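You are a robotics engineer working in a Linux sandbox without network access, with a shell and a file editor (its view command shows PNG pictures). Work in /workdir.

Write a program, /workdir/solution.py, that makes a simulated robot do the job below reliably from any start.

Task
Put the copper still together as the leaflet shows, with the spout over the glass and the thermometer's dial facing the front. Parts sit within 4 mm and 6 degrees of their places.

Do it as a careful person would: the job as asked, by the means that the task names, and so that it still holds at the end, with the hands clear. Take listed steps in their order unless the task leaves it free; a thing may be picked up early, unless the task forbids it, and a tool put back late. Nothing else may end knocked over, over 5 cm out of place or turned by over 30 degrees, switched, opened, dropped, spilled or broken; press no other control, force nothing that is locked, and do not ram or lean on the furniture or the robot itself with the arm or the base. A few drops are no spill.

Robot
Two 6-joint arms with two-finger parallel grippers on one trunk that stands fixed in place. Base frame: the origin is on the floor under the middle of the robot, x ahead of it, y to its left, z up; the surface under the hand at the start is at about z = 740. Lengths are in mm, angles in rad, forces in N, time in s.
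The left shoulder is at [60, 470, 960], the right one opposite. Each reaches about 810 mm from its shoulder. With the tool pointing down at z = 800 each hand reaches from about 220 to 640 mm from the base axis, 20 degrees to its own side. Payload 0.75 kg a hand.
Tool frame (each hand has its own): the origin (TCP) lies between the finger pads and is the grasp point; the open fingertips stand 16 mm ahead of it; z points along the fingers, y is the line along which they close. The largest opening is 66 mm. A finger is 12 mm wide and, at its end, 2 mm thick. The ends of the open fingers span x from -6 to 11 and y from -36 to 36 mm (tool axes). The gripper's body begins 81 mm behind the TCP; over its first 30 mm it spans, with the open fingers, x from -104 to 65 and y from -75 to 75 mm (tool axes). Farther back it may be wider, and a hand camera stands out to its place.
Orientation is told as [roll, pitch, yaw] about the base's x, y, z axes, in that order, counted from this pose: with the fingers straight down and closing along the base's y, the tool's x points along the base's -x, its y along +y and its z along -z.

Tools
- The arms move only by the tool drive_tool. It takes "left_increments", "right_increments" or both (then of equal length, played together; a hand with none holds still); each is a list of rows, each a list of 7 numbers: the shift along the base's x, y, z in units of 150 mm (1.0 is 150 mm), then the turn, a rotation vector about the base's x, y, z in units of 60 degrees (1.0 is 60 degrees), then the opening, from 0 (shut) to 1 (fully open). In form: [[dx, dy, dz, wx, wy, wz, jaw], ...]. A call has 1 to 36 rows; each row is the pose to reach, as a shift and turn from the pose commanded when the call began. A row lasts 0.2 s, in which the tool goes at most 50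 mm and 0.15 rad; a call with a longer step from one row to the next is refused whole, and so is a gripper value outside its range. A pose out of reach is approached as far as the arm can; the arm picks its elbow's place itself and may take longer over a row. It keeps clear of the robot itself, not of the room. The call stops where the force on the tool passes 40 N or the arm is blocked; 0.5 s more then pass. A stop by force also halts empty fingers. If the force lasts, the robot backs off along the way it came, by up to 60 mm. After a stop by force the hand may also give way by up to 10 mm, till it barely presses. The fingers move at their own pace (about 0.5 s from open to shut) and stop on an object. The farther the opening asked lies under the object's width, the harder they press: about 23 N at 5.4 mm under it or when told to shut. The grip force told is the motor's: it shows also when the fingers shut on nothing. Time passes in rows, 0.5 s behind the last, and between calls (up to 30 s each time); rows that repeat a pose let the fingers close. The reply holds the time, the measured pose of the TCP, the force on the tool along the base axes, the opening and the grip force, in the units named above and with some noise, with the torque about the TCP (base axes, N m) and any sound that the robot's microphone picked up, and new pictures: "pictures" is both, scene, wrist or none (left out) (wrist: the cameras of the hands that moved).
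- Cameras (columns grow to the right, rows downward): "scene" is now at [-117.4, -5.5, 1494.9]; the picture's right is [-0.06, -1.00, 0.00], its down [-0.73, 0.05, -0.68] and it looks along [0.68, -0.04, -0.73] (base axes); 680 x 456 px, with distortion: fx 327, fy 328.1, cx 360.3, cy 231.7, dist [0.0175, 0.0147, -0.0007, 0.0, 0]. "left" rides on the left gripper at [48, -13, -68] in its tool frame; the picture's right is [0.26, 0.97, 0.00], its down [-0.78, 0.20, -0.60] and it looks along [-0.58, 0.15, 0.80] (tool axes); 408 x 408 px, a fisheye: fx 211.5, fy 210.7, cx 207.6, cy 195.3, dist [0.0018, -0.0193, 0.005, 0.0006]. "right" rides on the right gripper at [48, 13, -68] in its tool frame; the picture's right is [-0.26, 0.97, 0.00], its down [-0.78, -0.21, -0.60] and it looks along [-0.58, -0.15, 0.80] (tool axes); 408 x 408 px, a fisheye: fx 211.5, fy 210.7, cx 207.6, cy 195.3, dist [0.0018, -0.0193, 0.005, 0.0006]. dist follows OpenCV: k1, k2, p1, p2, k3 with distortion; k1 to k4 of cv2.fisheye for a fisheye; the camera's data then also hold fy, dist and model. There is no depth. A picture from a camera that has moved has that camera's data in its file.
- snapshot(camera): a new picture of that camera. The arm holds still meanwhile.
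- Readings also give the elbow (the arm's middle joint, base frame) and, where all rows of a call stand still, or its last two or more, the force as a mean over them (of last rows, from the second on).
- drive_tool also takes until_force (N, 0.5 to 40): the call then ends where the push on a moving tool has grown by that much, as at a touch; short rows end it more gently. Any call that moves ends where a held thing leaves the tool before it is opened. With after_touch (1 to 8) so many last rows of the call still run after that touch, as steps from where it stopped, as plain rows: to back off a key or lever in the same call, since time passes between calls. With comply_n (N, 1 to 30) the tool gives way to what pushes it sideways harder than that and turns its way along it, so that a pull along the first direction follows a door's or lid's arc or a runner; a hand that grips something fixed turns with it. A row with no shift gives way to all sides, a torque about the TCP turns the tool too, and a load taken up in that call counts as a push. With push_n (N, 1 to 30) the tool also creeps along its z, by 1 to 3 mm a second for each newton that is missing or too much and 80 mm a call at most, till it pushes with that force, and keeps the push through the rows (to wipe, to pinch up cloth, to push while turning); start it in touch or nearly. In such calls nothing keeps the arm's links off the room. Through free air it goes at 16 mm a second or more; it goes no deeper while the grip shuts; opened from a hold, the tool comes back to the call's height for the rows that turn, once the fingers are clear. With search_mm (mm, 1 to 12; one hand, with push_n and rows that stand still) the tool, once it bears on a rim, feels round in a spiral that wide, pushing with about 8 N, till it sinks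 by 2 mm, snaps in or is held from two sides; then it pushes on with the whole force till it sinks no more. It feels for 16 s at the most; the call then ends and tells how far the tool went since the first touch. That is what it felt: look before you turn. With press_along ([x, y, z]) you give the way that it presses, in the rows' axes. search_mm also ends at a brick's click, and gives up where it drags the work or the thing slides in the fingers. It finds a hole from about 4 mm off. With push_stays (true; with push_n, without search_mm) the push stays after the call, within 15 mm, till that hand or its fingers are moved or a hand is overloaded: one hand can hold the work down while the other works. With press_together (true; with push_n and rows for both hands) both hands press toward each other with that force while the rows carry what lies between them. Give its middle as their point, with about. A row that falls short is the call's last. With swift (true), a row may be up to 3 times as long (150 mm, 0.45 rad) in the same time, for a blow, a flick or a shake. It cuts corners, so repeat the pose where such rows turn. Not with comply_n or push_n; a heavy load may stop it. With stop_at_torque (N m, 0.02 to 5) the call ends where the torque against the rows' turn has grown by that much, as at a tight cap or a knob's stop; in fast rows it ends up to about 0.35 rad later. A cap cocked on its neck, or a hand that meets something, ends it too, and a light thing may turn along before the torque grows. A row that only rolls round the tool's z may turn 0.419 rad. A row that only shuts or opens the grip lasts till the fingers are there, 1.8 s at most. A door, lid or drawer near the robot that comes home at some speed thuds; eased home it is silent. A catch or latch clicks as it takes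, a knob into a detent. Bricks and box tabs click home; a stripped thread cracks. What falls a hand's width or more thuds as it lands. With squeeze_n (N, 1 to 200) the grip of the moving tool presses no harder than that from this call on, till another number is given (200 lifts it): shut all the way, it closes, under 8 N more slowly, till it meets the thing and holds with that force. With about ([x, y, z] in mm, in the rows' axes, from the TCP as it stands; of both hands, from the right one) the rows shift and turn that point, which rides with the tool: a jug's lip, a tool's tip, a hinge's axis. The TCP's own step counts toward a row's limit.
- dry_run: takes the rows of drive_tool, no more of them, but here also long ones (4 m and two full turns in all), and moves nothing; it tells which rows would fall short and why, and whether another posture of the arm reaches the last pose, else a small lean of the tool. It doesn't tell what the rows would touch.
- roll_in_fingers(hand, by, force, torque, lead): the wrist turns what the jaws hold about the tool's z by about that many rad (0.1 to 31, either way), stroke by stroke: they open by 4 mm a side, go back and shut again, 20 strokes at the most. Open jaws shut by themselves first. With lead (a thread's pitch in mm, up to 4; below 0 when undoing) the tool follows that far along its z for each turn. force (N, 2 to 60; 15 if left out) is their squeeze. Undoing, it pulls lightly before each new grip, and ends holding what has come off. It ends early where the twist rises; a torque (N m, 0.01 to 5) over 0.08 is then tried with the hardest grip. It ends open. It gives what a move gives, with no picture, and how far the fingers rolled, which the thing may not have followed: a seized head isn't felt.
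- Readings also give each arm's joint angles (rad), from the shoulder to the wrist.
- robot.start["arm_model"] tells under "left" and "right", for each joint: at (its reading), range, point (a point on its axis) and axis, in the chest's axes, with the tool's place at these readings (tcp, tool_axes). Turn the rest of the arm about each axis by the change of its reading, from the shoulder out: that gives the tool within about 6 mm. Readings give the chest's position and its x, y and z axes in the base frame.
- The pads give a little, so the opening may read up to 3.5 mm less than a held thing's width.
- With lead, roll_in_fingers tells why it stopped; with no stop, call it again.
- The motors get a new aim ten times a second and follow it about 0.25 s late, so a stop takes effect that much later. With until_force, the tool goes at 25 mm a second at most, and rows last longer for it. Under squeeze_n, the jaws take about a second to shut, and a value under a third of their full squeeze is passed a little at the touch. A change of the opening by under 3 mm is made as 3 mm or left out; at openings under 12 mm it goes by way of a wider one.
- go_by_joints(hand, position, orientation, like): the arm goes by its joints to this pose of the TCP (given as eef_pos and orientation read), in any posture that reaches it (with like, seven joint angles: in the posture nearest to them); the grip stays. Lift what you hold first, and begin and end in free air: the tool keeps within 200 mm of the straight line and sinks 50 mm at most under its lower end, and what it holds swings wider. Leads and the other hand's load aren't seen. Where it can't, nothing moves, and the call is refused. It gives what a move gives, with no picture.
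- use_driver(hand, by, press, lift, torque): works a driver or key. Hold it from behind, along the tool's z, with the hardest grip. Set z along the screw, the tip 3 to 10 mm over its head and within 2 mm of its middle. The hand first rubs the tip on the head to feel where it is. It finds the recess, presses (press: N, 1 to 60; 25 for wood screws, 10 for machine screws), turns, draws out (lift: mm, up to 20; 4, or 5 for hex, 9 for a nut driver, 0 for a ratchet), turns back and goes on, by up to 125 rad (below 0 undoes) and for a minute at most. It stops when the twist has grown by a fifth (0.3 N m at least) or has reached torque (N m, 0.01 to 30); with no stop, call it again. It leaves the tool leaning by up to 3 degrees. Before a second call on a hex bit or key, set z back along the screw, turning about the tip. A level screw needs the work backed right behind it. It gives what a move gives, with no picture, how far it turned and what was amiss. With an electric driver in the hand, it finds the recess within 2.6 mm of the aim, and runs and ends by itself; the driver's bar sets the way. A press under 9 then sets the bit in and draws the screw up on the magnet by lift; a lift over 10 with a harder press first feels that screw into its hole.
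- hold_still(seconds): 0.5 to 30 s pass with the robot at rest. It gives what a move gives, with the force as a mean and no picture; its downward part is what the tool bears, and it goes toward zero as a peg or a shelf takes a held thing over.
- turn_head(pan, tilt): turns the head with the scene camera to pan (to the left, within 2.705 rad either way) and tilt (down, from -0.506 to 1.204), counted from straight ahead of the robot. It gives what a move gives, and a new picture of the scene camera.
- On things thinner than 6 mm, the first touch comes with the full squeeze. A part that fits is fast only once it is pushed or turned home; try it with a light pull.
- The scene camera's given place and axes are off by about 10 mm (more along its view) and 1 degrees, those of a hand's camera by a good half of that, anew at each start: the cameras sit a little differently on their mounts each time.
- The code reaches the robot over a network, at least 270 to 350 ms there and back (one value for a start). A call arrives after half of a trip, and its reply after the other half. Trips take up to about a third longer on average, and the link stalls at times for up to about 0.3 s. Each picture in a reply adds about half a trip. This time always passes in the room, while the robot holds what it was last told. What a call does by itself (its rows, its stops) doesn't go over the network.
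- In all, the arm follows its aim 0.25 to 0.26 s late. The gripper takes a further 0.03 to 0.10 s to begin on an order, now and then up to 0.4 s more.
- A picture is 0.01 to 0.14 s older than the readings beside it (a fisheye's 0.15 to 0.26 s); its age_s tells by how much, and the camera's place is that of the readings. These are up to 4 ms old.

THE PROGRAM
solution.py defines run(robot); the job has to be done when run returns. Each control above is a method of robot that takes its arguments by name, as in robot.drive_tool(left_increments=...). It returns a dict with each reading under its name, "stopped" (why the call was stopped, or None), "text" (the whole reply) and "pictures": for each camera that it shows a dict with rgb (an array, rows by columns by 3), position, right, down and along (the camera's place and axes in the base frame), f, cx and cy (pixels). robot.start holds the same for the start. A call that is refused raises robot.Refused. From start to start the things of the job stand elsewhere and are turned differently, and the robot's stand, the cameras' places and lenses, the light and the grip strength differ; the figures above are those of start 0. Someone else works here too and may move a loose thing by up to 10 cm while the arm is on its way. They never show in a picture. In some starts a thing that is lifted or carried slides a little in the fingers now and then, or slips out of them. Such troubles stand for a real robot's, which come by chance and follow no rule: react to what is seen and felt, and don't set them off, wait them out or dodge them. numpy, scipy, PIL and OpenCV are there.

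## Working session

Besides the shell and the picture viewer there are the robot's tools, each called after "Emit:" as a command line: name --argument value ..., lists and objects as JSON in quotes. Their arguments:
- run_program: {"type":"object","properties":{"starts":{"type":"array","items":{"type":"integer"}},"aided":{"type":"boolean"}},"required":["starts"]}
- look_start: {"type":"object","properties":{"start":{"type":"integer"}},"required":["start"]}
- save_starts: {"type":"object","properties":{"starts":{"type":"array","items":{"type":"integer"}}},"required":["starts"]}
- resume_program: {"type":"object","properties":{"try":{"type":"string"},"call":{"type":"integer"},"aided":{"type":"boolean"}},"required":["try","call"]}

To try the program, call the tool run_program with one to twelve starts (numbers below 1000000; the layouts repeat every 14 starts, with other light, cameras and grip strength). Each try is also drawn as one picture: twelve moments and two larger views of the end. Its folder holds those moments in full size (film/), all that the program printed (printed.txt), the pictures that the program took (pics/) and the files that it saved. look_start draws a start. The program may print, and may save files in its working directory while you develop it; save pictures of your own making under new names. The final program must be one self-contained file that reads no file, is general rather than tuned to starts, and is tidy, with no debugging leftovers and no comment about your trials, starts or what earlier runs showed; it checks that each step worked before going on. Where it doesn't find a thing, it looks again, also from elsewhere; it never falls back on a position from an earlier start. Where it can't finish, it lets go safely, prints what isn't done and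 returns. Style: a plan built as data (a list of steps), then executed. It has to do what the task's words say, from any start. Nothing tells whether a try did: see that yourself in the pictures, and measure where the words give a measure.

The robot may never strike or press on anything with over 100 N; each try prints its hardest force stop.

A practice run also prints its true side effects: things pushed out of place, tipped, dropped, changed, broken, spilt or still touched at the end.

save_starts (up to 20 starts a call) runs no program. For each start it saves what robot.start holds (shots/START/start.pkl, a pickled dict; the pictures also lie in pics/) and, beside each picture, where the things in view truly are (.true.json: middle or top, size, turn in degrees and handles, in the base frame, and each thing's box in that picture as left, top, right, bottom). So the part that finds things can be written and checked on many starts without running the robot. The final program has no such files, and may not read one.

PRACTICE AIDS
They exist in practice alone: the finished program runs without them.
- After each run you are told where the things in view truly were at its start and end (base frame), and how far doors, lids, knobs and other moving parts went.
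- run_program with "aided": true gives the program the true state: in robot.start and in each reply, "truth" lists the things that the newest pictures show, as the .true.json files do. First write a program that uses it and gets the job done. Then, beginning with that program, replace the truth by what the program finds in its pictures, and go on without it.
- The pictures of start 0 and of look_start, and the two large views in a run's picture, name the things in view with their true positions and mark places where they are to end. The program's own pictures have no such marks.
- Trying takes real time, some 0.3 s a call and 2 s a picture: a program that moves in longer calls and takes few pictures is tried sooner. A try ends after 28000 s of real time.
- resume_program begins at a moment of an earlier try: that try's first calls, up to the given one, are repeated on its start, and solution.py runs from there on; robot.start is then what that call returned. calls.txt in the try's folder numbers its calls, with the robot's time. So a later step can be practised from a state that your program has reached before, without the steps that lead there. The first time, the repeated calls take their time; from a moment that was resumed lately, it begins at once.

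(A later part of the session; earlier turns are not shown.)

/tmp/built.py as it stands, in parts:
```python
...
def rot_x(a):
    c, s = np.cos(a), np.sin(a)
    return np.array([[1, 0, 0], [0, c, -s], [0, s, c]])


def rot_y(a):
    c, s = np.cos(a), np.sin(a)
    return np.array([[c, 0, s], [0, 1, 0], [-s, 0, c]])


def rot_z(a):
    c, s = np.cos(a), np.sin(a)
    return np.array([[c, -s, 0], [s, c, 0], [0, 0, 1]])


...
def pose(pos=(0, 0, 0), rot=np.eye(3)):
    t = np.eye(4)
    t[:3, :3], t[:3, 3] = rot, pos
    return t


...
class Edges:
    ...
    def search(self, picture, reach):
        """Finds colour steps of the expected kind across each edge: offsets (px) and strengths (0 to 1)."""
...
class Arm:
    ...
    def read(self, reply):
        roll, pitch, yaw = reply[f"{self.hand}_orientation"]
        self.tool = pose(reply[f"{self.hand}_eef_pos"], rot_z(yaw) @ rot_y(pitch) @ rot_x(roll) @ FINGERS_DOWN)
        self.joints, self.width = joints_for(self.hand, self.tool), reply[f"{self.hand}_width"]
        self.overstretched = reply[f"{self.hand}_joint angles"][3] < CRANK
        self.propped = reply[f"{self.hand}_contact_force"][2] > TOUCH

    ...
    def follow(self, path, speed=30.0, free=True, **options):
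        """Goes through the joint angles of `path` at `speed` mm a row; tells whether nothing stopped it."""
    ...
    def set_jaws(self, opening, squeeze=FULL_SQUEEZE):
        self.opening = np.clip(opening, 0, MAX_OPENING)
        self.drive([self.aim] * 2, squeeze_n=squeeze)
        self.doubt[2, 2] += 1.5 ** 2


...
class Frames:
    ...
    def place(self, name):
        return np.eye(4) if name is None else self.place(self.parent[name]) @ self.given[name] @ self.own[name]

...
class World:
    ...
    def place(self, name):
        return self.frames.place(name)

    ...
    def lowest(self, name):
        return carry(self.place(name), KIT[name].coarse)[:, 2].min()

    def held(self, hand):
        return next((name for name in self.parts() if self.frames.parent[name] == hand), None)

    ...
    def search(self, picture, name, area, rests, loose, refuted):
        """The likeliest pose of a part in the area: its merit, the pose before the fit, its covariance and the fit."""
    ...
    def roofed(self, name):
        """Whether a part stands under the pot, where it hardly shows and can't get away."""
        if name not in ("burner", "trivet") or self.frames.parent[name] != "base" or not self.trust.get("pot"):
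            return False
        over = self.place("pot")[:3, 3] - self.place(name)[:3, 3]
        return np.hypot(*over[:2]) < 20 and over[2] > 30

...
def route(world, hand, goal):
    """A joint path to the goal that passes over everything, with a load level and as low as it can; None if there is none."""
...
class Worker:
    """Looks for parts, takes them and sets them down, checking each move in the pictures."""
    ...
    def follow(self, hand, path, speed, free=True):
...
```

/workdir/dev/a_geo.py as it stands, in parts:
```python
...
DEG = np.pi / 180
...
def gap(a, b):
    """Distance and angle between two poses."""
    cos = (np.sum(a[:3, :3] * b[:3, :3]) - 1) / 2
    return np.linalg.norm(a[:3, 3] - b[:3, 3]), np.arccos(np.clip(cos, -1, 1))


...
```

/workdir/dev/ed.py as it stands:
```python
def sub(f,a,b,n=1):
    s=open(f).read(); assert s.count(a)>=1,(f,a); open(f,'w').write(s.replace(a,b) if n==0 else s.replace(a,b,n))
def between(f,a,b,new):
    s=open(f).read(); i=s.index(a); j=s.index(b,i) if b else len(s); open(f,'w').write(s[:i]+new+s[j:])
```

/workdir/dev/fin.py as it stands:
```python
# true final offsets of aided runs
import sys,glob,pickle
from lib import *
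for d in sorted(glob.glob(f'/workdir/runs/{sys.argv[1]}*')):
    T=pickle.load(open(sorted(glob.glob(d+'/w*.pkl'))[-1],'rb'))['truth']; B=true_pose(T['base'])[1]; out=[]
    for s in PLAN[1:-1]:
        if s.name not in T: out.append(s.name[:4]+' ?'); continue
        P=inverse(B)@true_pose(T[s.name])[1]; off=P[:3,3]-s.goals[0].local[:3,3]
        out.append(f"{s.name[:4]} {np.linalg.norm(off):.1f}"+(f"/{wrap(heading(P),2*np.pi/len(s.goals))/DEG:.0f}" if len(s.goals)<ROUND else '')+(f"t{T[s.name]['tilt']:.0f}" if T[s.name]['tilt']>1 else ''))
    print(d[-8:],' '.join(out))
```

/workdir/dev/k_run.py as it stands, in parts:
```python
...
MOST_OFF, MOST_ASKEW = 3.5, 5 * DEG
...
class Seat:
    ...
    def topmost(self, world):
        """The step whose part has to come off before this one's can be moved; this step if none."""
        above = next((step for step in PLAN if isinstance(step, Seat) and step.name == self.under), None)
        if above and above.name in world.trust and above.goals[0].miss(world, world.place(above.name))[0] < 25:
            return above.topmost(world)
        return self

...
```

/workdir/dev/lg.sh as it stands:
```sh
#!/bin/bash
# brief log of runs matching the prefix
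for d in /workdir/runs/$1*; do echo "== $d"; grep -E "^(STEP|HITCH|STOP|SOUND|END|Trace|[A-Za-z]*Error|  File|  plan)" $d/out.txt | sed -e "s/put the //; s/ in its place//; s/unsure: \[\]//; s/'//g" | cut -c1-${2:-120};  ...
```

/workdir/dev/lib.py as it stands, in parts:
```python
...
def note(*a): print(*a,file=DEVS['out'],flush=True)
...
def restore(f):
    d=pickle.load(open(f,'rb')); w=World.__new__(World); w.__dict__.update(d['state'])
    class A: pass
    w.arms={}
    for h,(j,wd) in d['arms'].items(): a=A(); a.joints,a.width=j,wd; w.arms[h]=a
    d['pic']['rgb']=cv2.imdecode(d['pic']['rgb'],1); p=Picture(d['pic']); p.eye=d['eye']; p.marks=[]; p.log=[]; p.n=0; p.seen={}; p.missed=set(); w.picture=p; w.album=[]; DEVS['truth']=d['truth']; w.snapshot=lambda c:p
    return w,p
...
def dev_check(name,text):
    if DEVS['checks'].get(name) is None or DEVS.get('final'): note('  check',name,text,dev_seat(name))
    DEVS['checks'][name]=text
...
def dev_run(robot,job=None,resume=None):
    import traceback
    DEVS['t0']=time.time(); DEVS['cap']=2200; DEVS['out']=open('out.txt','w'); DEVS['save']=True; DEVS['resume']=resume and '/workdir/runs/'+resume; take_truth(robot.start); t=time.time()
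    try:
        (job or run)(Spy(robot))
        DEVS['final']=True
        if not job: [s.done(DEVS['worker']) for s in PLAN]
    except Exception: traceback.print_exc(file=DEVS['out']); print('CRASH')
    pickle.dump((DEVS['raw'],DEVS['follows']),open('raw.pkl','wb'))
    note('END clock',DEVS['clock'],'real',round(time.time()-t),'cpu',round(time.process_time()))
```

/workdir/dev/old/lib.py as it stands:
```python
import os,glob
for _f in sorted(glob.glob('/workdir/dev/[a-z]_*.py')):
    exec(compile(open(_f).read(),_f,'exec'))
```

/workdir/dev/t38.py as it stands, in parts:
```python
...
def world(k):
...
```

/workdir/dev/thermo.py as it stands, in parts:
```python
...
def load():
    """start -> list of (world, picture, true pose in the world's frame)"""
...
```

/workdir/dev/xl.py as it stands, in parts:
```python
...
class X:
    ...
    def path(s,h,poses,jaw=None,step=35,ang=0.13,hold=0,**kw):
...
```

```bash
cd /workdir/dev; cat > t60.py <<'EOF'
import re,glob
for d in sorted(glob.glob('/workdir/runs/02[2356]_*')):
    try: L=open(d+'/out.txt').read().split('\n')
    except: continue
    out=[]; w=None; ease=None; n=0
    for i,l in enumerate(L):
        m=re.search(r'plan (twist )?thermometer: (\w+).*width ([\d.]+)',l)
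        if m: w=('t' if m[1] else 'b')+m[2][0]+m[3][:2]; n=0
        m=re.match(r'    ease ([\d.]+) (\S+) true .* tilt (\d+)',l)
        if m: ease=m[3]; n+=1
        m=re.match(r'    opened true .*280\. *\] .* tilt (\d+)',l)
        if m: op=m[1]
        m=re.match(r'    released true .*280\. *\] .* tilt (\d+)',l)
        if m: out.append(f'{w}x{n}:{ease}>{op}>{m[1]}')
        m=re.match(r'  check thermometer (\S+) \S+ mm tilt (\S+) turn (\S+) true .*280\. *\]',l)
        if m: out.append(f'(e{m[2]})')
    print(d[-3:],' '.join(out))
EOF
python t60.py
```

```text
t84 
t85 
t86 
t87 br11x2:0>4>4 (e4.6) tl33x1:2>0>0 (e1.1) (e1.1)
t88 br33x2:1>6>6 (e4.5) tr33x2:2>6>6 (e4.6) tr11x1:1>3>3 (e2.9) (e3.0)
t89 br11x1:1>6>6 (e6.8) tr11x1:2>6>6 (e5.1) tr11x3:1>0>0 (e1.2) (e1.2)
t90 br11x1:3>6>6 (e4.0) tr11x1:3>6>6 (e3.7) tr11x2:1>1>0 (e0.9) (e0.6)
t91 br33x3:0>0>0 (e1.0) (e1.1)
t92 br11x1:1>4>4 (e2.5) (e2.7)
t93 bl33x2:2>2>2 (e1.6) (e1.8)
t94 
t95 
t96 
100 br11x1:1>0>0 (e1.2) tl11x1:1>1>0 (e1.4) (e1.5)
101 br11x5:1>4>4 (e5.2) tl33x1:2>0>0 (e1.2) (e1.6)
102 br33x1:4>6>6 (e6.6) tr11x1:2>6>6 (e4.7) tr11x1:2>0>0 (e1.8) (e1.6)
103 br11x3:4>6>6 (e6.2) tl11x6:3>5>5 (e5.3) tl11x2:3>6>6 (e5.2) tl11x6:7>7>6 (e6.7) tl11x5:5>5>5 (e3.2) (e3.8)
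104 br11x3:2>0>0 (e2.1) tr11x1:3>6>6 (e3.8) tr11x1:1>4>4 (e3.9) tr11x1:1>3>3 (e3.3) (e3.1)
105 br33x8:4>6>6 (e5.2) tr11x1:2>5>5 (e5.1) tr11x7:8>6>6 (e5.4) tr11x8:11>7>7 (e7.9) tr11x1:1>3>3 (e3.5) (e3.0)
t97 br11x1:2>0>0 (e0.5) (e0.9)
t98 br11x4:3>3>3 (e3.3) (e3.0)
106 br11x2:1>6>6 (e3.5) tl11x1:1>6>6 (e4.7) tl11x1:2>6>6 (e5.2) tl11x1:2>6>6 (e5.0) tl11x1:0>0>0 (e0.9) (e0.9)
107 br33x2:2>5>5 (e4.9) tr11x1:3>0>0 (e0.5) (e0.6)
108 br33x6:3>6>6 (e4.2) tr11x1:2>6>6 (e5.1) tl11x2:2>6>6 (e4.4) tl11x1:1>1>1 (e0.5) (e0.2)
109 br11x6:7>5>5 (e4.1) tl11x2:1>5>5 (e3.9) tl11x3:2>6>6 (e4.3) tl11x2:1>6>6 (e4.0) (e4.3)
110 br33x3:5>5>5 (e3.6) tl11x1:1>6>6 (e3.7) (e3.4)
111 br11x1:3>6>6 (e3.6) tr11x6:5>6>6 (e5.2) tr11x2:5>6>6 (e4.2) tr11x2:1>2>2 (e2.2) (e2.2) tr11x3:5>6>6 (e5.1) tr11x8:3>6>6 (e4.7) tr11x1:4>3>3 (e2.5) (e2.4)
112 br11x2:1>0>0 (e0.9) (e0.9)
113 br33x1:5>5>5 (e5.9) tl11x4:3>6>6 (e5.0) tl11x1:3>0>0 (e0.4) (e0.3)
114 br11x3:3>6>6 (e4.8) tl11x1:2>6>6 (e5.2) tr11x1:1>0>0 (e0.7) (e0.8)
115 br11x2:4>0>0 (e0.4) tl33x2:1>6>6 (e4.9) tl11x1:2>6>6 (e4.1) tl11x2:1>3>3 (e3.1) (e3.4)
```

```bash
cd /workdir/dev; cat > t61.py <<'EOF'
import re,glob
from lib import *
np.set_printoptions(precision=2,suppress=True)
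for d in sorted(glob.glob('/workdir/runs/02[56]_*')):
    L=open(d+'/out.txt').read().split('\n'); raw=pickle.load(open(d+'/raw.pkl','rb'))[0]; R={r[0]:r for r in raw}
    call=0; pic=0
    for i,l in enumerate(L):
        m=re.match(r'   #(\d+) c(\d+)',l)
        if m: pic,call=int(m[1]),int(m[2])
        m=re.match(r'    ease ([\d.]+) (\S+) true .* tilt (\d+)',l)
        if m: ease=m[3]; e=(m[1],m[2])
        m=re.match(r'    opened true .*280\. *\] .* tilt (\d+)',l)
        if m:
            a,b=R[call-1],R[call+1]; hand='left' if 'left_increments' in b[2] else 'right'
            def P(r):
                ro,pi,ya=r[3][hand+'_orientation']; return pose(r[3][hand+'_eef_pos'],rot_z(ya)@rot_y(pi)@rot_x(ro)@FINGERS_DOWN)
            A,B=P(a),P(b); mv=A[:3,:3].T@(B[:3,3]-A[:3,3])
            # lean direction from the later estimate
            try:
                w,_=restore(d+f'/w{pic+4:03d}.pkl'); up=A[:3,:3].T@w.place('thermometer')[:3,2]-A[:3,:3].T@UP
            except Exception: up=np.zeros(3)
            print(d[-3:],f'{ease}>{m[1]}',e,'w',round(a[3][hand+'_width']),'g',a[3][hand+'_grip_force'],'tilt',round(np.arccos(-A[2,2])/DEG),'move',mv,'F',A[:3,:3].T@a[3][hand+'_contact_force'],'dF',A[:3,:3].T@(np.array(b[3][hand+'_contact_force'])-a[3][hand+'_contact_force']),'lean',up[:2]/DEG)
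EOF
python t61.py | sed -e "s/'//g; s/  */ /g" | sort -k2,2 | cut -c1-170
```

```text
106 0>0 (0.54, 0.3) w 12 g 3.4 tilt 35 move [ 0.66 -0.33 1.12] F [3.29 8.37 0.3 ] dF [0.91 0.26 1.32] lean [-0.04 1. ]
105 11>7 (3.28, 3.4) w 12 g 4.0 tilt 53 move [ 0.62 -0.05 -0.14] F [-6.56 4.11 6.11] dF [ 1.97 0.07 -1.43] lean [-4.13 2.86]
100 1>0 (0.41, 0.3) w 12 g 4.3 tilt 30 move [-0.15 -0.11 0.08] F [ 3.69 13.14 2.61] dF [ -2.95 -11.77 -2.64] lean [0.87 0.42]
112 1>0 (0.52, -0.5) w 12 g 2.4 tilt 17 move [ 0.35 -0.03 0.21] F [-5.36 -5.15 -0.63] dF [ 4.85 4.12 -0.31] lean [-0.8 -0.12]
114 1>0 (0.34, -0.1) w 12 g 3.9 tilt 32 move [-0.07 -0.01 -0.31] F [-6.49 9.96 0.57] dF [ 8.06 -12.83 -0.26] lean [-0.34 0.43]
100 1>1 (0.42, -0.2) w 12 g 3.8 tilt 60 move [-1.22 1.44 1.45] F [ -2.25 -13.73 2.58] dF [-0.47 -0.17 1.01] lean [-0.58 -0.21]
108 1>1 (0.36, -0.5) w 12 g 3.3 tilt 28 move [0.96 0.01 0.96] F [ 8.29 12.53 1.99] dF [ 0.18 0.81 -1.34] lean [0.27 0.08]
111 1>2 (0.25, 0.1) w 12 g 3.3 tilt 28 move [ 0.64 -0.51 1.46] F [ 7.05 5.71 -1.92] dF [0.37 0.4 1.28] lean [0.16 2.78]
104 1>3 (0.39, 0.5) w 12 g 4.1 tilt 30 move [ 0.18 -0.08 -0.11] F [-7.05 11.57 0.28] dF [ 1.55 -2.27 1.39] lean [-0.47 -3.07]
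105 1>3 (0.42, -0.5) w 12 g 3.9 tilt 32 move [-0.05 0.06 -0.44] F [-9.74 5.99 3.55] dF [ 2.06 -1.21 -0.78] lean [-2.03 2.16]
115 1>3 (0.31, -0.3) w 12 g 3.9 tilt 35 move [ 0.2 0.07 -0.87] F [-10.41 -5.75 5.09] dF [ 0.75 0.99 -0.74] lean [1.66 2.68]
101 1>4 (0.92, -0.3) w 12 g 3.1 tilt 51 move [-0.14 0.16 0.5 ] F [11.01 5.71 -7.16] dF [-7.86 -4.47 5.81] lean [-3.35 -0.6 ]
104 1>4 (0.55, 0.5) w 12 g 4.1 tilt 31 move [ 0.17 0.12 -0.09] F [-6.9 10.75 1.11] dF [ 0.43 -0.45 0.64] lean [-1.44 3.72]
109 1>5 (0.42, -0.8) w 12 g 3.2 tilt 33 move [-0.34 0.23 -0.03] F [10.46 -2.01 -2.3 ] dF [-2.71 -0.25 -0.28] lean [2.73 2.4 ]
106 1>6 (0.19, 0.3) w 12 g 4.1 tilt 36 move [ 0.52 -0.43 0.72] F [ 2.98 8.17 -0.22] dF [-2.04 -6.94 -1.38] lean [-3.73 0.76]
106 1>6 (0.28, -0.4) w 12 g 3.8 tilt 28 move [-0.06 0.3 0.27] F [ 4.4 -11.45 2.29] dF [-4.3 10.75 -3.51] lean [-1.75 2.88]
109 1>6 (0.26, 0.2) w 12 g 4.8 tilt 37 move [0.94 0.67 1.04] F [10.21 -2.53 -4.02] dF [-0.66 -0.36 -0. ] lean [0.05 4.32]
110 1>6 (0.33, -0.1) w 12 g 3.5 tilt 54 move [ 1.73 -0.62 1.65] F [ 5.24 0.06 -6.7 ] dF [ 0.38 -0.67 1.29] lean [-0.43 -3.6 ]
115 1>6 (0.56, -0.5) w 34 g 4.0 tilt 48 move [-0.3 1.64 1.57] F [-0.97 0.56 -3.66] dF [-3.05 3.16 1.13] lean [ 1.25 -3.26]
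101 2>0 (0.54, -0.3) w 34 g 4.0 tilt 47 move [-0.21 0.36 0.01] F [ 7.72 -7.54 4.37] dF [-0.6 -0.33 0.26] lean [-0.38 0.95]
102 2>0 (0.32, -0.3) w 12 g 4.7 tilt 49 move [0.15 0. 0.13] F [ 3.26 -10.8 -2.57] dF [-5.94 15.48 3.55] lean [-0.02 -1.44]
104 2>0 (0.79, 0.4) w 12 g 3.4 tilt 14 move [0.22 0.03 0.05] F [-12.71 5.22 2.58] dF [ 9.78 -3.49 -3.12] lean [-0.2 -2.14]
t97 2>0 (0.32, -0.4) w 12 g 4.1 tilt 29 move [0.03 0.4 0.45] F [ 5.21 5.23 -0.8 ] dF [-2.29 -2.82 -0.06] lean [0.52 0.52]
105 2>5 (0.37, 0.6) w 12 g 4.2 tilt 32 move [ 0.73 -0.9 -0.26] F [ 7.74 -4.98 -3.87] dF [-2.16 2.15 2.86] lean [-0.86 -5.24]
107 2>5 (0.17, 0.3) w 33 g 4.5 tilt 59 move [-0.15 -0. -0.38] F [-0.9 -5.85 7.79] dF [ 0.56 3.16 -2.92] lean [-3.58 1.81]
102 2>6 (0.55, 0.1) w 12 g 4.9 tilt 39 move [ 0.57 -0.13 0.56] F [ 6.29 -10.51 -2.09] dF [-10.96 17.14 1.84] lean [-0.21 5.1 ]
106 2>6 (0.43, -0.1) w 12 g 3.7 tilt 37 move [0.53 0.51 0.22] F [-4.67 -8.8 -1.03] dF [ 1.72 -0.07 1.46] lean [1.92 4.51]
106 2>6 (0.45, -0.2) w 12 g 4.2 tilt 38 move [ 1.78 -0.38 1.77] F [-2.88 -0.02 -2.06] dF [2.8 1.45 1.56] lean [-1.01 -5.07]
108 2>6 (0.17, -0.7) w 12 g 3.9 tilt 27 move [0.26 0.21 0.31] F [ 7.58 11.64 0.33] dF [-1.89 -2.54 0.83] lean [-2.36 3.82]
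108 2>6 (0.31, 0.1) w 12 g 3.6 tilt 33 move [ 0.31 -0.04 0.29] F [ 8.15 -12.16 1. ] dF [-10.5 14.72 -2.38] lean [-0.63 -4.8 ]
109 2>6 (0.54, 0.1) w 12 g 5.0 tilt 31 move [-0.34 1.27 -0.08] F [ 8.69 -3.58 -4.44] dF [-10.16 3.24 3.23] lean [-3.62 0.98]
114 2>6 (0.33, 0.1) w 12 g 3.8 tilt 60 move [ 0.5 -0.52 0.29] F [-2.72 -3.31 0.04] dF [ 8.11 16.14 -1.12] lean [ 0.59 -4.98]
115 2>6 (0.56, -0.4) w 12 g 3.9 tilt 32 move [1.27 0.56 1.22] F [ 3.72 1.11 -3.95] dF [5.35 3.9 1.67] lean [-2.34 3.1 ]
107 3>0 (0.56, -0.1) w 12 g 5.7 tilt 53 move [ 0.47 -0.98 1.4 ] F [ 7.03 -3.93 -6.51] dF [-3.04 1.39 2.54] lean [-0.24 0.51]
113 3>0 (0.16, 0.2) w 12 g 4.6 tilt 34 move [0.72 0.02 1.08] F [-2.42 -0.13 -3.79] dF [0.77 0.06 2.37] lean [ 0.22 -0.24]
t98 3>3 (0.51, 0.6) w 12 g 4.4 tilt 24 move [-0.06 -0.18 -0.15] F [6.46 5.34 0.88] dF [-5.25 -3.27 2.02] lean [ 0.52 -3.38]
103 3>5 (0.89, 1.2) w 12 g 4.1 tilt 19 move [-0.29 0.04 0.41] F [11.86 -7.03 0.93] dF [-13.13 7.73 -2.3 ] lean [-4.35 2.77]
103 3>6 (0.32, 0.3) w 12 g 3.8 tilt 32 move [ 0.36 -0.36 1.35] F [-2.33 0.22 -4.14] dF [-0.81 1.33 2.83] lean [-3.68 3.09]
104 3>6 (0.32, 0.6) w 12 g 3.9 tilt 28 move [-0.21 -0.13 0.22] F [ 6.06 -9.86 -3.38] dF [-4.62 6.16 2.88] lean [-0.61 3.83]
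108 3>6 (0.65, 0.3) w 34 g 3.4 tilt 61 move [ 1.12 -0.8 0.98] F [-0.28 -7.3 -3.13] dF [0.74 3.92 1.45] lean [-1.51 -2.79]
111 3>6 (0.49, -1.2) w 12 g 3.6 tilt 36 move [-0.96 0.71 -0.2 ] F [-7.25 -5.54 3.14] dF [3.8 1.72 0.14] lean [1.75 3.21]
111 3>6 (1.68, 2.0) w 12 g 4.0 tilt 44 move [-0.39 -0.93 -0.05] F [-3.11 -2.79 2.16] dF [-1.1 -1.42 1.13] lean [1.7 4.61]
113 3>6 (0.30, 0.7) w 12 g 3.6 tilt 30 move [-0.02 -0.04 0.24] F [ 6.86 3.92 -3.11] dF [-4.33 -2.6 1.21] lean [-3.34 3.19]
114 3>6 (0.19, 1.2) w 12 g 3.9 tilt 28 move [-0.2 -0.02 0.1 ] F [ 0.66 5.18 -1.07] dF [-0.01 -3.03 1.92] lean [-4.18 -1.5 ]
115 4>0 (0.22, 0.9) w 12 g 4.4 tilt 67 move [-0.79 0.18 -0.16] F [-4.04 -6.39 9.01] dF [ 4.66 7.06 -10.96] lean [-0.07 0.29]
111 4>3 (0.39, -0.0) w 12 g 3.7 tilt 30 move [-0.04 -0.19 0.15] F [-7.61 -5.28 2.49] dF [ 0.9 -0.28 -0.83] lean [0.11 3.13]
102 4>6 (0.43, -1.7) w 34 g 5.0 tilt 82 move [-0.36 0.2 -0.04] F [ 2.59 -0.63 0.34] dF [-0.81 -0.13 -0.31] lean [-2.74 -5.08]
103 4>6 (0.78, 1.2) w 12 g 2.9 tilt 37 move [ 0.04 0.09 -0.28] F [-5.29 -4.11 1.88] dF [ 2.99 1.72 -0.13] lean [2.25 6.02]
105 4>6 (1.78, 1.0) w 34 g 1.9 tilt 52 move [-1.11 0.06 -0.73] F [ 7.16 11.83 0.86] dF [-3.61 -3.4 1.37] lean [ 3.31 -1. ]
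103 5>5 (0.88, 1.1) w 12 g 3.7 tilt 23 move [-0.1 -0.17 0.28] F [11.64 -6.48 1.42] dF [-12.34 6.9 -2.61] lean [-3.13 -0.32]
110 5>5 (0.77, -0.9) w 34 g 3.1 tilt 76 move [ 0.16 0.1 -0.15] F [-3.06 0.24 1.05] dF [ 2.5 -0.98 -0.24] lean [1.12 0.9 ]
113 5>5 (0.44, -0.6) w 34 g 4.6 tilt 40 move [ 0.24 0. -0.06] F [-10.62 -0.5 6.2 ] dF [ 7.67 0.14 -5.07] lean [-4.43 2.6 ]
111 5>6 (0.33, 1.1) w 12 g 3.6 tilt 35 move [ 0.04 -0.42 -0.48] F [-6.87 -5.63 3.52] dF [ 5.64 3.7 -0.14] lean [2.69 4.34]
111 5>6 (0.49, -1.6) w 12 g 3.7 tilt 36 move [ 2.02 -0.7 1.58] F [-0.27 2.41 -2.11] dF [ 1.07 -0.09 0.97] lean [2.36 4.57]
111 5>6 (0.64, 0.6) w 12 g 2.7 tilt 33 move [-0.12 -0.62 -0.22] F [-6.39 -6.02 2.5 ] dF [-0.11 -0.9 0.15] lean [2.41 3.46]
109 7>5 (0.49, 0.2) w 12 g 2.3 tilt 51 move [ 2.85 -0.7 0.27] F [-4. -2.41 -0.75] dF [ 2.56 2.2 -0.31] lean [ 1.95 -3.42]
103 7>7 (0.45, 0.5) w 12 g 3.7 tilt 39 move [-0.31 -0.52 -0.36] F [-7.39 7.05 4.63] dF [ 4.6 -3.19 -0.75] lean [ 1.8 -5.29]
105 8>6 (0.66, 0.5) w 12 g 1.5 tilt 52 move [ 0.45 -0.05 -0.9 ] F [-4.38 5.35 6.06] dF [ 0.1 -0.95 -1.07] lean [-2.9 1.59]
```

```bash
cd /workdir/dev; cat > /tmp/e2.py <<'EOF'
from ed import *
between('k_run.py','        patience = max(worker.seatings','    def topmost(','''        patience = max(worker.seatings[self.name] - (6 if goal.loose else 1), 0)
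        if goal.loose:
            apart = np.hypot(*(world.frames.between(self.name, "pipe") - WELL)[:2, 3])
            dev_check("lean", f"apart {apart:.2f}")  # DEV
            neat = apart < 1.7 + 0.3 * patience and max(tilt, abs(turn)) < (3.1 + 0.5 * patience) * DEG
            return neat and max(sideways, abs(high)) < MOST_OFF
        neat = gap(place, goal.local)[0] < MOST_OFF + 0.4 * patience and abs(turn) < (3 + 0.7 * patience) * DEG
        fits = max(sideways, abs(high)) < MOST_OFF and max(tilt, abs(turn)) < MOST_ASKEW
        return fits and (neat or self.topmost(world) is not self) or world.roofed(self.name)

''')
EOF
PYTHONPATH=. python /tmp/e2.py; sed -n 30,52p k_run.py; grep -n "def gap" -A4 a_geo.py
```

```text
    def done(self, worker):
        world = worker.world
        if any(world.trust.get(name) != SURE for name in self.needed) or world.frames.parent[self.name] in HANDS:
            return False
        place, goal = world.frames.between(self.name, "base"), self.goals[0]
        sideways, high = goal.miss(world, world.place(self.name))
        tilt, turn = np.arccos(min(place[2, 2], 1)), wrap(heading(place), 2 * np.pi / len(self.goals)) * (len(self.goals) < ROUND)
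        dev_check(self.name, f"{sideways:.1f} {high:.1f} mm tilt {tilt / DEG:.1f} turn {turn / DEG:.1f}")  # DEV
        patience = max(worker.seatings[self.name] - (6 if goal.loose else 1), 0)
        if goal.loose:
            apart = np.hypot(*(world.frames.between(self.name, "pipe") - WELL)[:2, 3])
            dev_check("lean", f"apart {apart:.2f}")  # DEV
            neat = apart < 1.7 + 0.3 * patience and max(tilt, abs(turn)) < (3.1 + 0.5 * patience) * DEG
            return neat and max(sideways, abs(high)) < MOST_OFF
        neat = gap(place, goal.local)[0] < MOST_OFF + 0.4 * patience and abs(turn) < (3 + 0.7 * patience) * DEG
        fits = max(sideways, abs(high)) < MOST_OFF and max(tilt, abs(turn)) < MOST_ASKEW
        return fits and (neat or self.topmost(world) is not self) or world.roofed(self.name)

    def topmost(self, world):
        """The step whose part has to come off before this one's can be moved; this step if none."""
        above = next((step for step in PLAN if isinstance(step, Seat) and step.name == self.under), None)
        if above and above.name in world.trust and above.goals[0].miss(world, world.place(above.name))[0] < 25:
95:def gap(a, b):
96-    """Distance and angle between two poses."""
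97-    cos = (np.sum(a[:3, :3] * b[:3, :3]) - 1) / 2
98-    return np.linalg.norm(a[:3, 3] - b[:3, 3]), np.arccos(np.clip(cos, -1, 1))
99-
```

```bash
cd /workdir/dev; cat >> lib.py <<'EOF'
def dev_inject(robot,chance=0.35,only=None):
    """practice only: lets go of parts on their way, to exercise the recovery"""
    rng=np.random.default_rng(int(abs(sum(robot.start['right_eef_pos'])*1000))); todo={n for n in KIT if rng.random()<chance and (only is None or n in only)}
    orig=Worker.travel
    def travel(self,hand,joints):
        name=self.world.held(hand)
        if name in todo:
            todo.discard(name); path=route(self.world,hand,joints)
            if path is not None:
                u=min(rng.uniform(0.1,1.15),1)*(len(path)-1); k=int(u); stop=path[k]+(u-k)*(path[min(k+1,len(path)-1)]-path[k])
                self.follow(hand,[*path[:k+1],stop],26.0); arm=self.world.arms[hand]
                note(f'INJECT {name} at {u/(len(path)-1):.2f} height {self.world.lowest(name)-TABLE_Z:.0f}',self.world.frames.between(name,'base')[:3,3])
                arm.set_jaws(min(arm.width+12,66)); arm.set_jaws(min(arm.width+12,66)); arm.set_jaws(0)
                return self.follow(hand,path[k+1:] or path[-1:],26.0)
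        return orig(self,hand,joints)
    Worker.travel=travel
EOF
sed -i "s/DEVS\['cap'\]=2200/DEVS['cap']=3300/" lib.py
sed -i 's/\^(STEP|HITCH/^(INJECT|STEP|HITCH/' lg.sh
cat > ../solution.py <<'EOF'
import sys
sys.path.insert(0,'/workdir/dev')
import lib
def run(robot):
    lib.dev_inject(robot)
    lib.dev_run(robot)
EOF
python -c "import lib"
```

```text
(no output)
```

Emit:
run_program --starts '[116,117,118,119,120,121,122,123,124,125]' --aided true

```text
start 116: the program ran to its end; ended at 1737 s after 497 calls; force stops 0; side effects: none; picture: runs/027_start116/film.png
truly, at the start (base frame, mm): still base middle [446.0, -23.0, 779.0], turned 174.0 degrees; spirit burner middle [780.0, 299.0, 758.0], turned -91.0 degrees; iron trivet middle [656.0, 232.0, 769.0], turned -97.0 degrees; copper pot middle [482.0, 225.0, 784.0], turned -13.0 degrees; onion head middle [517.0, 395.0, 779.0], turned -128.0 degrees; tasting glass middle [539.0, -379.0, 764.0], turned -66.0 degrees; cooling bucket middle [516.0, -262.0, 792.0], turned 109.0 degrees; swan neck pipe middle [657.0, -292.0, 799.0], turned -92.0 degrees; dial thermometer middle [610.0, -480.0, 746.0], turned -95.0 degrees
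truly, at the end (base frame, mm): still base middle [446.0, -23.0, 779.0], turned 174.0 degrees; spirit burner middle [532.0, -31.0, 774.0], turned -167.0 degrees; iron trivet middle [532.0, -30.0, 777.0], turned -66.0 degrees; copper pot middle [530.0, -33.0, 842.0], turned -5.0 degrees; onion head middle [531.0, -33.0, 913.0], turned 163.0 degrees; tasting glass middle [315.0, -10.0, 780.0], turned -22.0 degrees; cooling bucket middle [372.0, -16.0, 864.0], turned 175.0 degrees; swan neck pipe middle [462.0, -25.0, 951.0], turned 173.0 degrees; dial thermometer middle [698.0, -136.0, 746.0], turned -30.0 degrees
While trying to put the head in its place: the head has slipped out of the fingers
While trying to put the bucket in its place: the bucket has slipped out of the fingers
While trying to put the thermometer in its place: the thermometer has slipped out of the fingers
While trying to put the thermometer in its place: no hand can move the thermometer
While trying to put the thermometer in its place: no hand can move the thermometer
While trying to put the thermometer in its place: no hand can move the thermometer
While trying to put the thermometer in its place: no hand can move the thermometer
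While trying to put the thermometer in its place: no hand can move the thermometer
While trying to put the thermometer in its place: no hand can move the thermometer
While trying to put the thermometer in its place: no hand can move the thermometer
While trying to put the thermometer in its place: no hand can move the thermometer
While trying to put the thermometer in its place: no hand can move the thermometer
While trying to put the thermometer in its place: no hand can move the thermometer
While trying to put the thermometer in its place: no hand can move the thermometer
While trying to put the thermometer in its place: no hand can move the thermometer
While trying to put the thermometer in its place: no hand can move the thermometer
While trying to put the thermometer in its place: no hand can move the thermometer
While trying to put the thermometer in its place: no hand can move the thermometer
Not done: put the thermometer in its place
Not done: check the whole still

start 117: the program ran to its end; ended at 1557 s after 482 calls; force stops 0; side effects: none; picture: runs/027_start117/film.png
truly, at the start (base frame, mm): still base middle [338.0, 20.0, 779.0], turned 90.0 degrees; spirit burner middle [432.0, 481.0, 758.0], turned -16.0 degrees; iron trivet middle [646.0, 229.0, 769.0], turned -7.0 degrees; copper pot middle [457.0, 272.0, 784.0], turned -2.0 degrees; onion head middle [630.0, 454.0, 779.0], turned 133.0 degrees; tasting glass middle [457.0, -381.0, 764.0], turned 151.0 degrees; cooling bucket middle [348.0, -241.0, 792.0], turned 67.0 degrees; swan neck pipe middle [629.0, -219.0, 799.0], turned -72.0 degrees; dial thermometer middle [667.0, -335.0, 778.0], turned -72.0 degrees; pipe holder middle [638.0, -245.0, 770.0], turned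 -72.0 degrees
truly, at the end (base frame, mm): still base middle [338.0, 20.0, 779.0], turned 90.0 degrees; spirit burner middle [337.0, -65.0, 774.0], turned 127.0 degrees; iron trivet middle [339.0, -61.0, 777.0], turned -30.0 degrees; copper pot middle [337.0, -64.0, 842.0], turned -91.0 degrees; onion head middle [337.0, -63.0, 913.0], turned 19.0 degrees; tasting glass middle [339.0, 151.0, 780.0], turned 61.0 degrees; cooling bucket middle [338.0, 96.0, 864.0], turned 90.0 degrees; swan neck pipe middle [338.0, 7.0, 951.0], turned 90.0 degrees; dial thermometer middle [338.0, -33.0, 1011.0], turned 89.0 degrees
While trying to put the burner in its place: the burner has slipped out of the fingers
While trying to put the head in its place: the head has slipped out of the fingers
While trying to put the bucket in its place: the bucket has slipped out of the fingers

start 118: the program ran to its end; ended at 1624 s after 597 calls; force stops 0; side effects: none; picture: runs/027_start118/film.png
truly, at the start (base frame, mm): still base middle [436.0, 13.0, 779.0], turned 10.0 degrees; spirit burner middle [558.0, 316.0, 758.0], turned 149.0 degrees; iron trivet middle [679.0, 274.0, 769.0], turned 157.0 degrees; copper pot middle [414.0, 221.0, 784.0], turned 88.0 degrees; onion head middle [626.0, 455.0, 779.0], turned 145.0 degrees; tasting glass middle [416.0, -419.0, 764.0], turned -170.0 degrees; cooling bucket middle [408.0, -232.0, 792.0], turned 101.0 degrees; swan neck pipe middle [622.0, -256.0, 799.0], turned -86.0 degrees; dial thermometer middle [792.0, -389.0, 753.0], turned 178.0 degrees
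truly, at the end (base frame, mm): still base middle [436.0, 13.0, 779.0], turned 10.0 degrees; iron trivet middle [352.0, -4.0, 777.0], turned 130.0 degrees; copper pot middle [354.0, -1.0, 842.0], turned -171.0 degrees; onion head middle [354.0, 0.0, 913.0], turned 124.0 degrees; tasting glass middle [565.0, 35.0, 780.0], turned -176.0 degrees; cooling bucket middle [512.0, 25.0, 864.0], turned 12.0 degrees; swan neck pipe middle [423.0, 10.0, 951.0], turned 9.0 degrees; dial thermometer middle [384.0, 4.0, 1011.0], turned 9.0 degrees
While trying to put the glass in its place: the glass has slipped out of the fingers
While trying to put the bucket in its place: the bucket has slid in the fingers
While trying to put the thermometer in its place: the thermometer has slipped out of the fingers
While trying to put the pipe in its place: the pipe has slid in the fingers
While trying to put the thermometer in its place: no hand can move the thermometer

start 119: the program ran to its end; ended at 1856 s after 420 calls; force stops 0; side effects: none; picture: runs/027_start119/film.png
truly, at the start (base frame, mm): still base middle [423.0, -60.0, 779.0], turned -160.0 degrees; spirit burner middle [532.0, 132.0, 758.0], turned 132.0 degrees; iron trivet middle [651.0, 236.0, 769.0], turned -66.0 degrees; copper pot middle [407.0, 306.0, 784.0], turned 17.0 degrees; onion head middle [737.0, 382.0, 779.0], turned -173.0 degrees; tasting glass middle [471.0, -509.0, 764.0], turned -43.0 degrees; cooling bucket middle [493.0, -321.0, 792.0], turned 8.0 degrees; swan neck pipe middle [670.0, -310.0, 799.0], turned -108.0 degrees; dial thermometer middle [633.0, -477.0, 746.0], turned -32.0 degrees; pipe holder middle [662.0, -336.0, 770.0], turned -108.0 degrees
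truly, at the end (base frame, mm): still base middle [424.0, -61.0, 779.0], turned -160.0 degrees; spirit burner middle [505.0, -32.0, 774.0], turned 44.0 degrees; iron trivet middle [504.0, -33.0, 783.0], turned -37.0 degrees; copper pot middle [407.0, 306.0, 784.0], turned 17.0 degrees; onion head middle [737.0, 382.0, 779.0], turned -173.0 degrees; tasting glass middle [471.0, -509.0, 764.0], turned -43.0 degrees; cooling bucket middle [549.0, -329.0, 792.0], turned 8.0 degrees; swan neck pipe middle [670.0, -310.0, 799.0], turned -108.0 degrees; pipe holder middle [662.0, -336.0, 770.0], turned -108.0 degrees; still leaflet middle [889.0, 43.0, 873.0], turned -86.0 degrees
While trying to put the trivet in its place: the trivet has slipped out of the fingers
While trying to put the trivet in its place: the trivet has slipped out of the fingers
While trying to put the trivet in its place: the trivet can't be found
While trying to put the trivet in its place: the trivet can't be found
While trying to put the trivet in its place: the trivet can't be found
CRASH

start 120: the program ran to its end; ended at 2294 s after 610 calls; force stops 0; side effects: none; picture: runs/027_start120/film.png
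truly, at the start (base frame, mm): still base middle [377.0, 28.0, 779.0], turned -2.0 degrees; spirit burner middle [432.0, 461.0, 758.0], turned -178.0 degrees; iron trivet middle [679.0, 289.0, 769.0], turned 89.0 degrees; copper pot middle [440.0, 310.0, 784.0], turned -10.0 degrees; onion head middle [649.0, 513.0, 779.0], turned -146.0 degrees; tasting glass middle [544.0, -252.0, 764.0], turned -9.0 degrees; cooling bucket middle [484.0, -152.0, 792.0], turned -5.0 degrees; swan neck pipe middle [650.0, -186.0, 799.0], turned -91.0 degrees; dial thermometer middle [642.0, -344.0, 766.0], turned -40.0 degrees
truly, at the end (base frame, mm): still base middle [377.0, 28.0, 779.0], turned -2.0 degrees; spirit burner middle [433.0, 315.0, 835.0], turned -136.0 degrees; iron trivet middle [679.0, 289.0, 769.0], turned 89.0 degrees; copper pot middle [440.0, 310.0, 784.0], turned -10.0 degrees; onion head middle [649.0, 513.0, 779.0], turned -146.0 degrees; tasting glass middle [544.0, -252.0, 764.0], turned -9.0 degrees; cooling bucket middle [484.0, -152.0, 792.0], turned -5.0 degrees; swan neck pipe middle [650.0, -186.0, 799.0], turned -91.0 degrees; dial thermometer middle [642.0, -344.0, 766.0], turned -40.0 degrees; porch pitcher middle [860.0, -500.0, 812.0], turned -65.0 degrees; pipe holder middle [650.0, -213.0, 770.0], turned -91.0 degrees; still leaflet middle [832.0, 5.0, 873.0], turned -91.0 degrees
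While trying to put the burner in its place: the burner has slipped out of the fingers
While trying to put the burner in its place: the burner can't be found
While trying to put the burner in its place: the burner can't be found
While trying to put the burner in its place: the burner can't be found
While trying to put the burner in its place: the burner can't be found
While trying to put the burner in its place: the burner can't be found
While trying to put the burner in its place: the burner can't be found
While trying to put the burner in its place: the burner can't be found
While trying to put the burner in its place: the burner can't be found
While trying to put the burner in its place: the burner can't be found
CRASH

start 121: the program ran to its end; ended at 2265 s after 593 calls; force stops 0; side effects: none; picture: runs/027_start121/film.png
truly, at the start (base frame, mm): still base middle [451.0, -3.0, 779.0], turned -151.0 degrees; spirit burner middle [714.0, 337.0, 758.0], turned -85.0 degrees; iron trivet middle [607.0, 230.0, 769.0], turned 2.0 degrees; copper pot middle [388.0, 275.0, 784.0], turned 6.0 degrees; onion head middle [405.0, 522.0, 779.0], turned -28.0 degrees; tasting glass middle [517.0, -371.0, 764.0], turned -89.0 degrees; cooling bucket middle [323.0, -254.0, 792.0], turned 135.0 degrees; swan neck pipe middle [626.0, -294.0, 799.0], turned -107.0 degrees; dial thermometer middle [642.0, -468.0, 746.0], turned -52.0 degrees
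truly, at the end (base frame, mm): still base middle [451.0, -3.0, 779.0], turned -151.0 degrees; spirit burner middle [454.0, 52.0, 774.0], turned -142.0 degrees; iron trivet middle [607.0, 230.0, 769.0], turned 2.0 degrees; copper pot middle [388.0, 275.0, 784.0], turned 6.0 degrees; onion head middle [405.0, 522.0, 779.0], turned -28.0 degrees; tasting glass middle [517.0, -371.0, 764.0], turned -89.0 degrees; cooling bucket middle [270.0, -173.0, 792.0], turned 136.0 degrees; swan neck pipe middle [626.0, -294.0, 799.0], turned -107.0 degrees; dial thermometer middle [642.0, -468.0, 746.0], turned -52.0 degrees; porch pitcher middle [860.0, -550.0, 812.0], turned -65.0 degrees; pipe holder middle [618.0, -321.0, 770.0], turned -107.0 degrees
While trying to put the burner in its place: the burner has slipped out of the fingers
While trying to put the burner in its place: the burner can't be found
While trying to put the burner in its place: the burner can't be found
While trying to put the burner in its place: the burner can't be found
While trying to put the burner in its place: the burner can't be found
While trying to put the burner in its place: the burner can't be found
While trying to put the burner in its place: the burner can't be found
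While trying to put the burner in its place: the burner can't be found
While trying to put the burner in its place: the burner can't be found
CRASH

start 122: the program ran to its end; ended at 2161 s after 537 calls; force stops 0; side effects: ws head on the floor; picture: runs/027_start122/film.png
truly, at the start (base frame, mm): still base middle [470.0, -5.0, 779.0], turned 0.0 degrees; spirit burner middle [348.0, 368.0, 758.0], turned 48.0 degrees; iron trivet middle [646.0, 315.0, 769.0], turned 52.0 degrees; copper pot middle [410.0, 226.0, 784.0], turned 147.0 degrees; onion head middle [618.0, 483.0, 779.0], turned 138.0 degrees; tasting glass middle [515.0, -407.0, 764.0], turned -67.0 degrees; cooling bucket middle [399.0, -285.0, 792.0], turned -12.0 degrees; swan neck pipe middle [594.0, -256.0, 799.0], turned -86.0 degrees; dial thermometer middle [650.0, -432.0, 746.0], turned -5.0 degrees
truly, at the end (base frame, mm): still base middle [470.0, -5.0, 779.0], turned 0.0 degrees; iron trivet middle [384.0, -3.0, 777.0], turned -1.0 degrees; copper pot middle [386.0, -5.0, 842.0], turned 0.0 degrees; tasting glass middle [515.0, -407.0, 764.0], turned -67.0 degrees; cooling bucket middle [399.0, -285.0, 792.0], turned -12.0 degrees; swan neck pipe middle [594.0, -256.0, 799.0], turned -86.0 degrees; dial thermometer middle [650.0, -432.0, 746.0], turned -5.0 degrees; clay dish middle [860.0, 530.0, 759.0], turned -60.0 degrees
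While trying to put the head in its place: the head isn't where it was
While trying to put the head in its place: the head has slipped out of the fingers
While trying to put the head in its place: the head can't be found
While trying to put the head in its place: the head can't be found
While trying to put the head in its place: the head can't be found
CRASH

start 123: the program ran to its end; ended at 2267 s after 622 calls; force stops 0; side effects: none; picture: runs/027_start123/film.png
truly, at the start (base frame, mm): still base middle [351.0, -121.0, 779.0], turned -76.0 degrees; spirit burner middle [514.0, 487.0, 758.0], turned -113.0 degrees; iron trivet middle [626.0, 106.0, 769.0], turned 35.0 degrees; copper pot middle [356.0, 269.0, 784.0], turned 166.0 degrees; onion head middle [510.0, 298.0, 779.0], turned -175.0 degrees; tasting glass middle [376.0, -435.0, 764.0], turned -107.0 degrees; cooling bucket middle [628.0, -50.0, 792.0], turned -10.0 degrees; swan neck pipe middle [611.0, -232.0, 799.0], turned -108.0 degrees; dial thermometer middle [524.0, -476.0, 753.0], turned -107.0 degrees; pipe holder middle [602.0, -258.0, 770.0], turned -108.0 degrees
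truly, at the end (base frame, mm): still base middle [351.0, -121.0, 779.0], turned -76.0 degrees; iron trivet middle [329.0, -38.0, 777.0], turned 44.0 degrees; copper pot middle [332.0, -40.0, 842.0], turned 105.0 degrees; onion head middle [510.0, 298.0, 779.0], turned -175.0 degrees; tasting glass middle [376.0, -435.0, 764.0], turned -107.0 degrees; cooling bucket middle [628.0, -50.0, 792.0], turned -10.0 degrees; swan neck pipe middle [611.0, -232.0, 799.0], turned -108.0 degrees; dial thermometer middle [524.0, -476.0, 753.0], turned -107.0 degrees; pipe holder middle [602.0, -258.0, 770.0], turned -108.0 degrees; still leaflet middle [838.0, -36.0, 873.0], turned -86.0 degrees; porch pitcher middle [860.0, -550.0, 812.0], turned -65.0 degrees
While trying to put the trivet in its place: the trivet has slipped out of the fingers
While trying to put the pot in its place: the pot has slipped out of the fingers
While trying to put the burner in its place: the burner can't be found
While trying to put the burner in its place: the burner can't be found
While trying to put the burner in its place: the burner can't be found
While trying to put the burner in its place: the burner can't be found
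While trying to put the burner in its place: the burner can't be found
While trying to put the burner in its place: the burner can't be found
While trying to put the burner in its place: the burner can't be found
CRASH

start 124: the program ran to its end; ended at 871 s after 365 calls; force stops 0; side effects: none; picture: runs/027_start124/film.png
truly, at the start (base frame, mm): still base middle [395.0, -114.0, 779.0], turned -59.0 degrees; spirit burner middle [449.0, 331.0, 758.0], turned 42.0 degrees; iron trivet middle [589.0, 178.0, 769.0], turned 26.0 degrees; copper pot middle [383.0, 198.0, 784.0], turned -14.0 degrees; onion head middle [613.0, 396.0, 779.0], turned 125.0 degrees; tasting glass middle [443.0, -387.0, 764.0], turned -40.0 degrees; cooling bucket middle [736.0, -341.0, 792.0], turned -62.0 degrees; swan neck pipe middle [593.0, -219.0, 799.0], turned -91.0 degrees; dial thermometer middle [660.0, -306.0, 746.0], turned -45.0 degrees; pipe holder middle [593.0, -246.0, 770.0], turned -91.0 degrees
truly, at the end (base frame, mm): still base middle [395.0, -114.0, 779.0], turned -59.0 degrees; iron trivet middle [349.0, -40.0, 777.0], turned 61.0 degrees; copper pot middle [352.0, -42.0, 842.0], turned 122.0 degrees; onion head middle [352.0, -42.0, 913.0], turned 4.0 degrees; tasting glass middle [463.0, -225.0, 780.0], turned 62.0 degrees; cooling bucket middle [434.0, -178.0, 864.0], turned -59.0 degrees; swan neck pipe middle [387.0, -102.0, 951.0], turned -58.0 degrees; dial thermometer middle [366.0, -68.0, 1011.0], turned -58.0 degrees
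While trying to put the burner in its place: the burner has slipped out of the fingers

start 125: the program ran to its end; ended at 1666 s after 457 calls; force stops 0; side effects: none; picture: runs/027_start125/film.png
truly, at the start (base frame, mm): still base middle [346.0, -73.0, 779.0], turned -98.0 degrees; spirit burner middle [652.0, -91.0, 758.0], turned 1.0 degrees; iron trivet middle [618.0, 169.0, 769.0], turned -124.0 degrees; copper pot middle [329.0, 238.0, 784.0], turned -24.0 degrees; onion head middle [513.0, 339.0, 779.0], turned 96.0 degrees; tasting glass middle [457.0, -424.0, 764.0], turned -114.0 degrees; cooling bucket middle [311.0, -387.0, 792.0], turned 17.0 degrees; swan neck pipe middle [654.0, -253.0, 799.0], turned -104.0 degrees; dial thermometer middle [626.0, -415.0, 766.0], turned -131.0 degrees; pipe holder middle [647.0, -280.0, 770.0], turned -104.0 degrees
truly, at the end (base frame, mm): still base middle [346.0, -72.0, 779.0], turned -98.0 degrees; iron trivet middle [362.0, 13.0, 777.0], turned -98.0 degrees; copper pot middle [358.0, 13.0, 842.0], turned -98.0 degrees; onion head middle [359.0, 13.0, 913.0], turned -49.0 degrees; tasting glass middle [329.0, -202.0, 780.0], turned -32.0 degrees; cooling bucket middle [337.0, -147.0, 864.0], turned -97.0 degrees; swan neck pipe middle [607.0, -150.0, 748.0], turned -72.0 degrees; dial thermometer middle [626.0, -415.0, 766.0], turned -131.0 degrees
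While trying to put the pot in its place: the pot has slipped out of the fingers
While trying to put the head in its place: the head has slipped out of the fingers
While trying to put the bucket in its place: the bucket has slipped out of the fingers
While trying to put the bucket in its place: the bucket has slipped out of the fingers
While trying to put the pipe in its place: the pipe has slipped out of the fingers
While trying to put the pipe in its place: no hand can move the pipe
While trying to put the pipe in its place: no hand can move the pipe
While trying to put the pipe in its place: no hand can move the pipe
While trying to put the pipe in its place: no hand can move the pipe
While trying to put the pipe in its place: no hand can move the pipe
While trying to put the pipe in its place: no hand can move the pipe
While trying to put the pipe in its place: no hand can move the pipe
While trying to put the pipe in its place: no hand can move the pipe
While trying to put the pipe in its place: no hand can move the pipe
While trying to put the pipe in its place: no hand can move the pipe
While trying to put the pipe in its place: no hand can move the pipe
While trying to put the pipe in its place: no hand can move the pipe
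While trying to put the pipe in its place: no hand can move the pipe
While trying to put the pipe in its place: no hand can move the pipe
While trying to put the pipe in its place: no hand can move the pipe
Not done: put the pipe in its place
Not done: put the thermometer in its place
Not done: check the whole still
```

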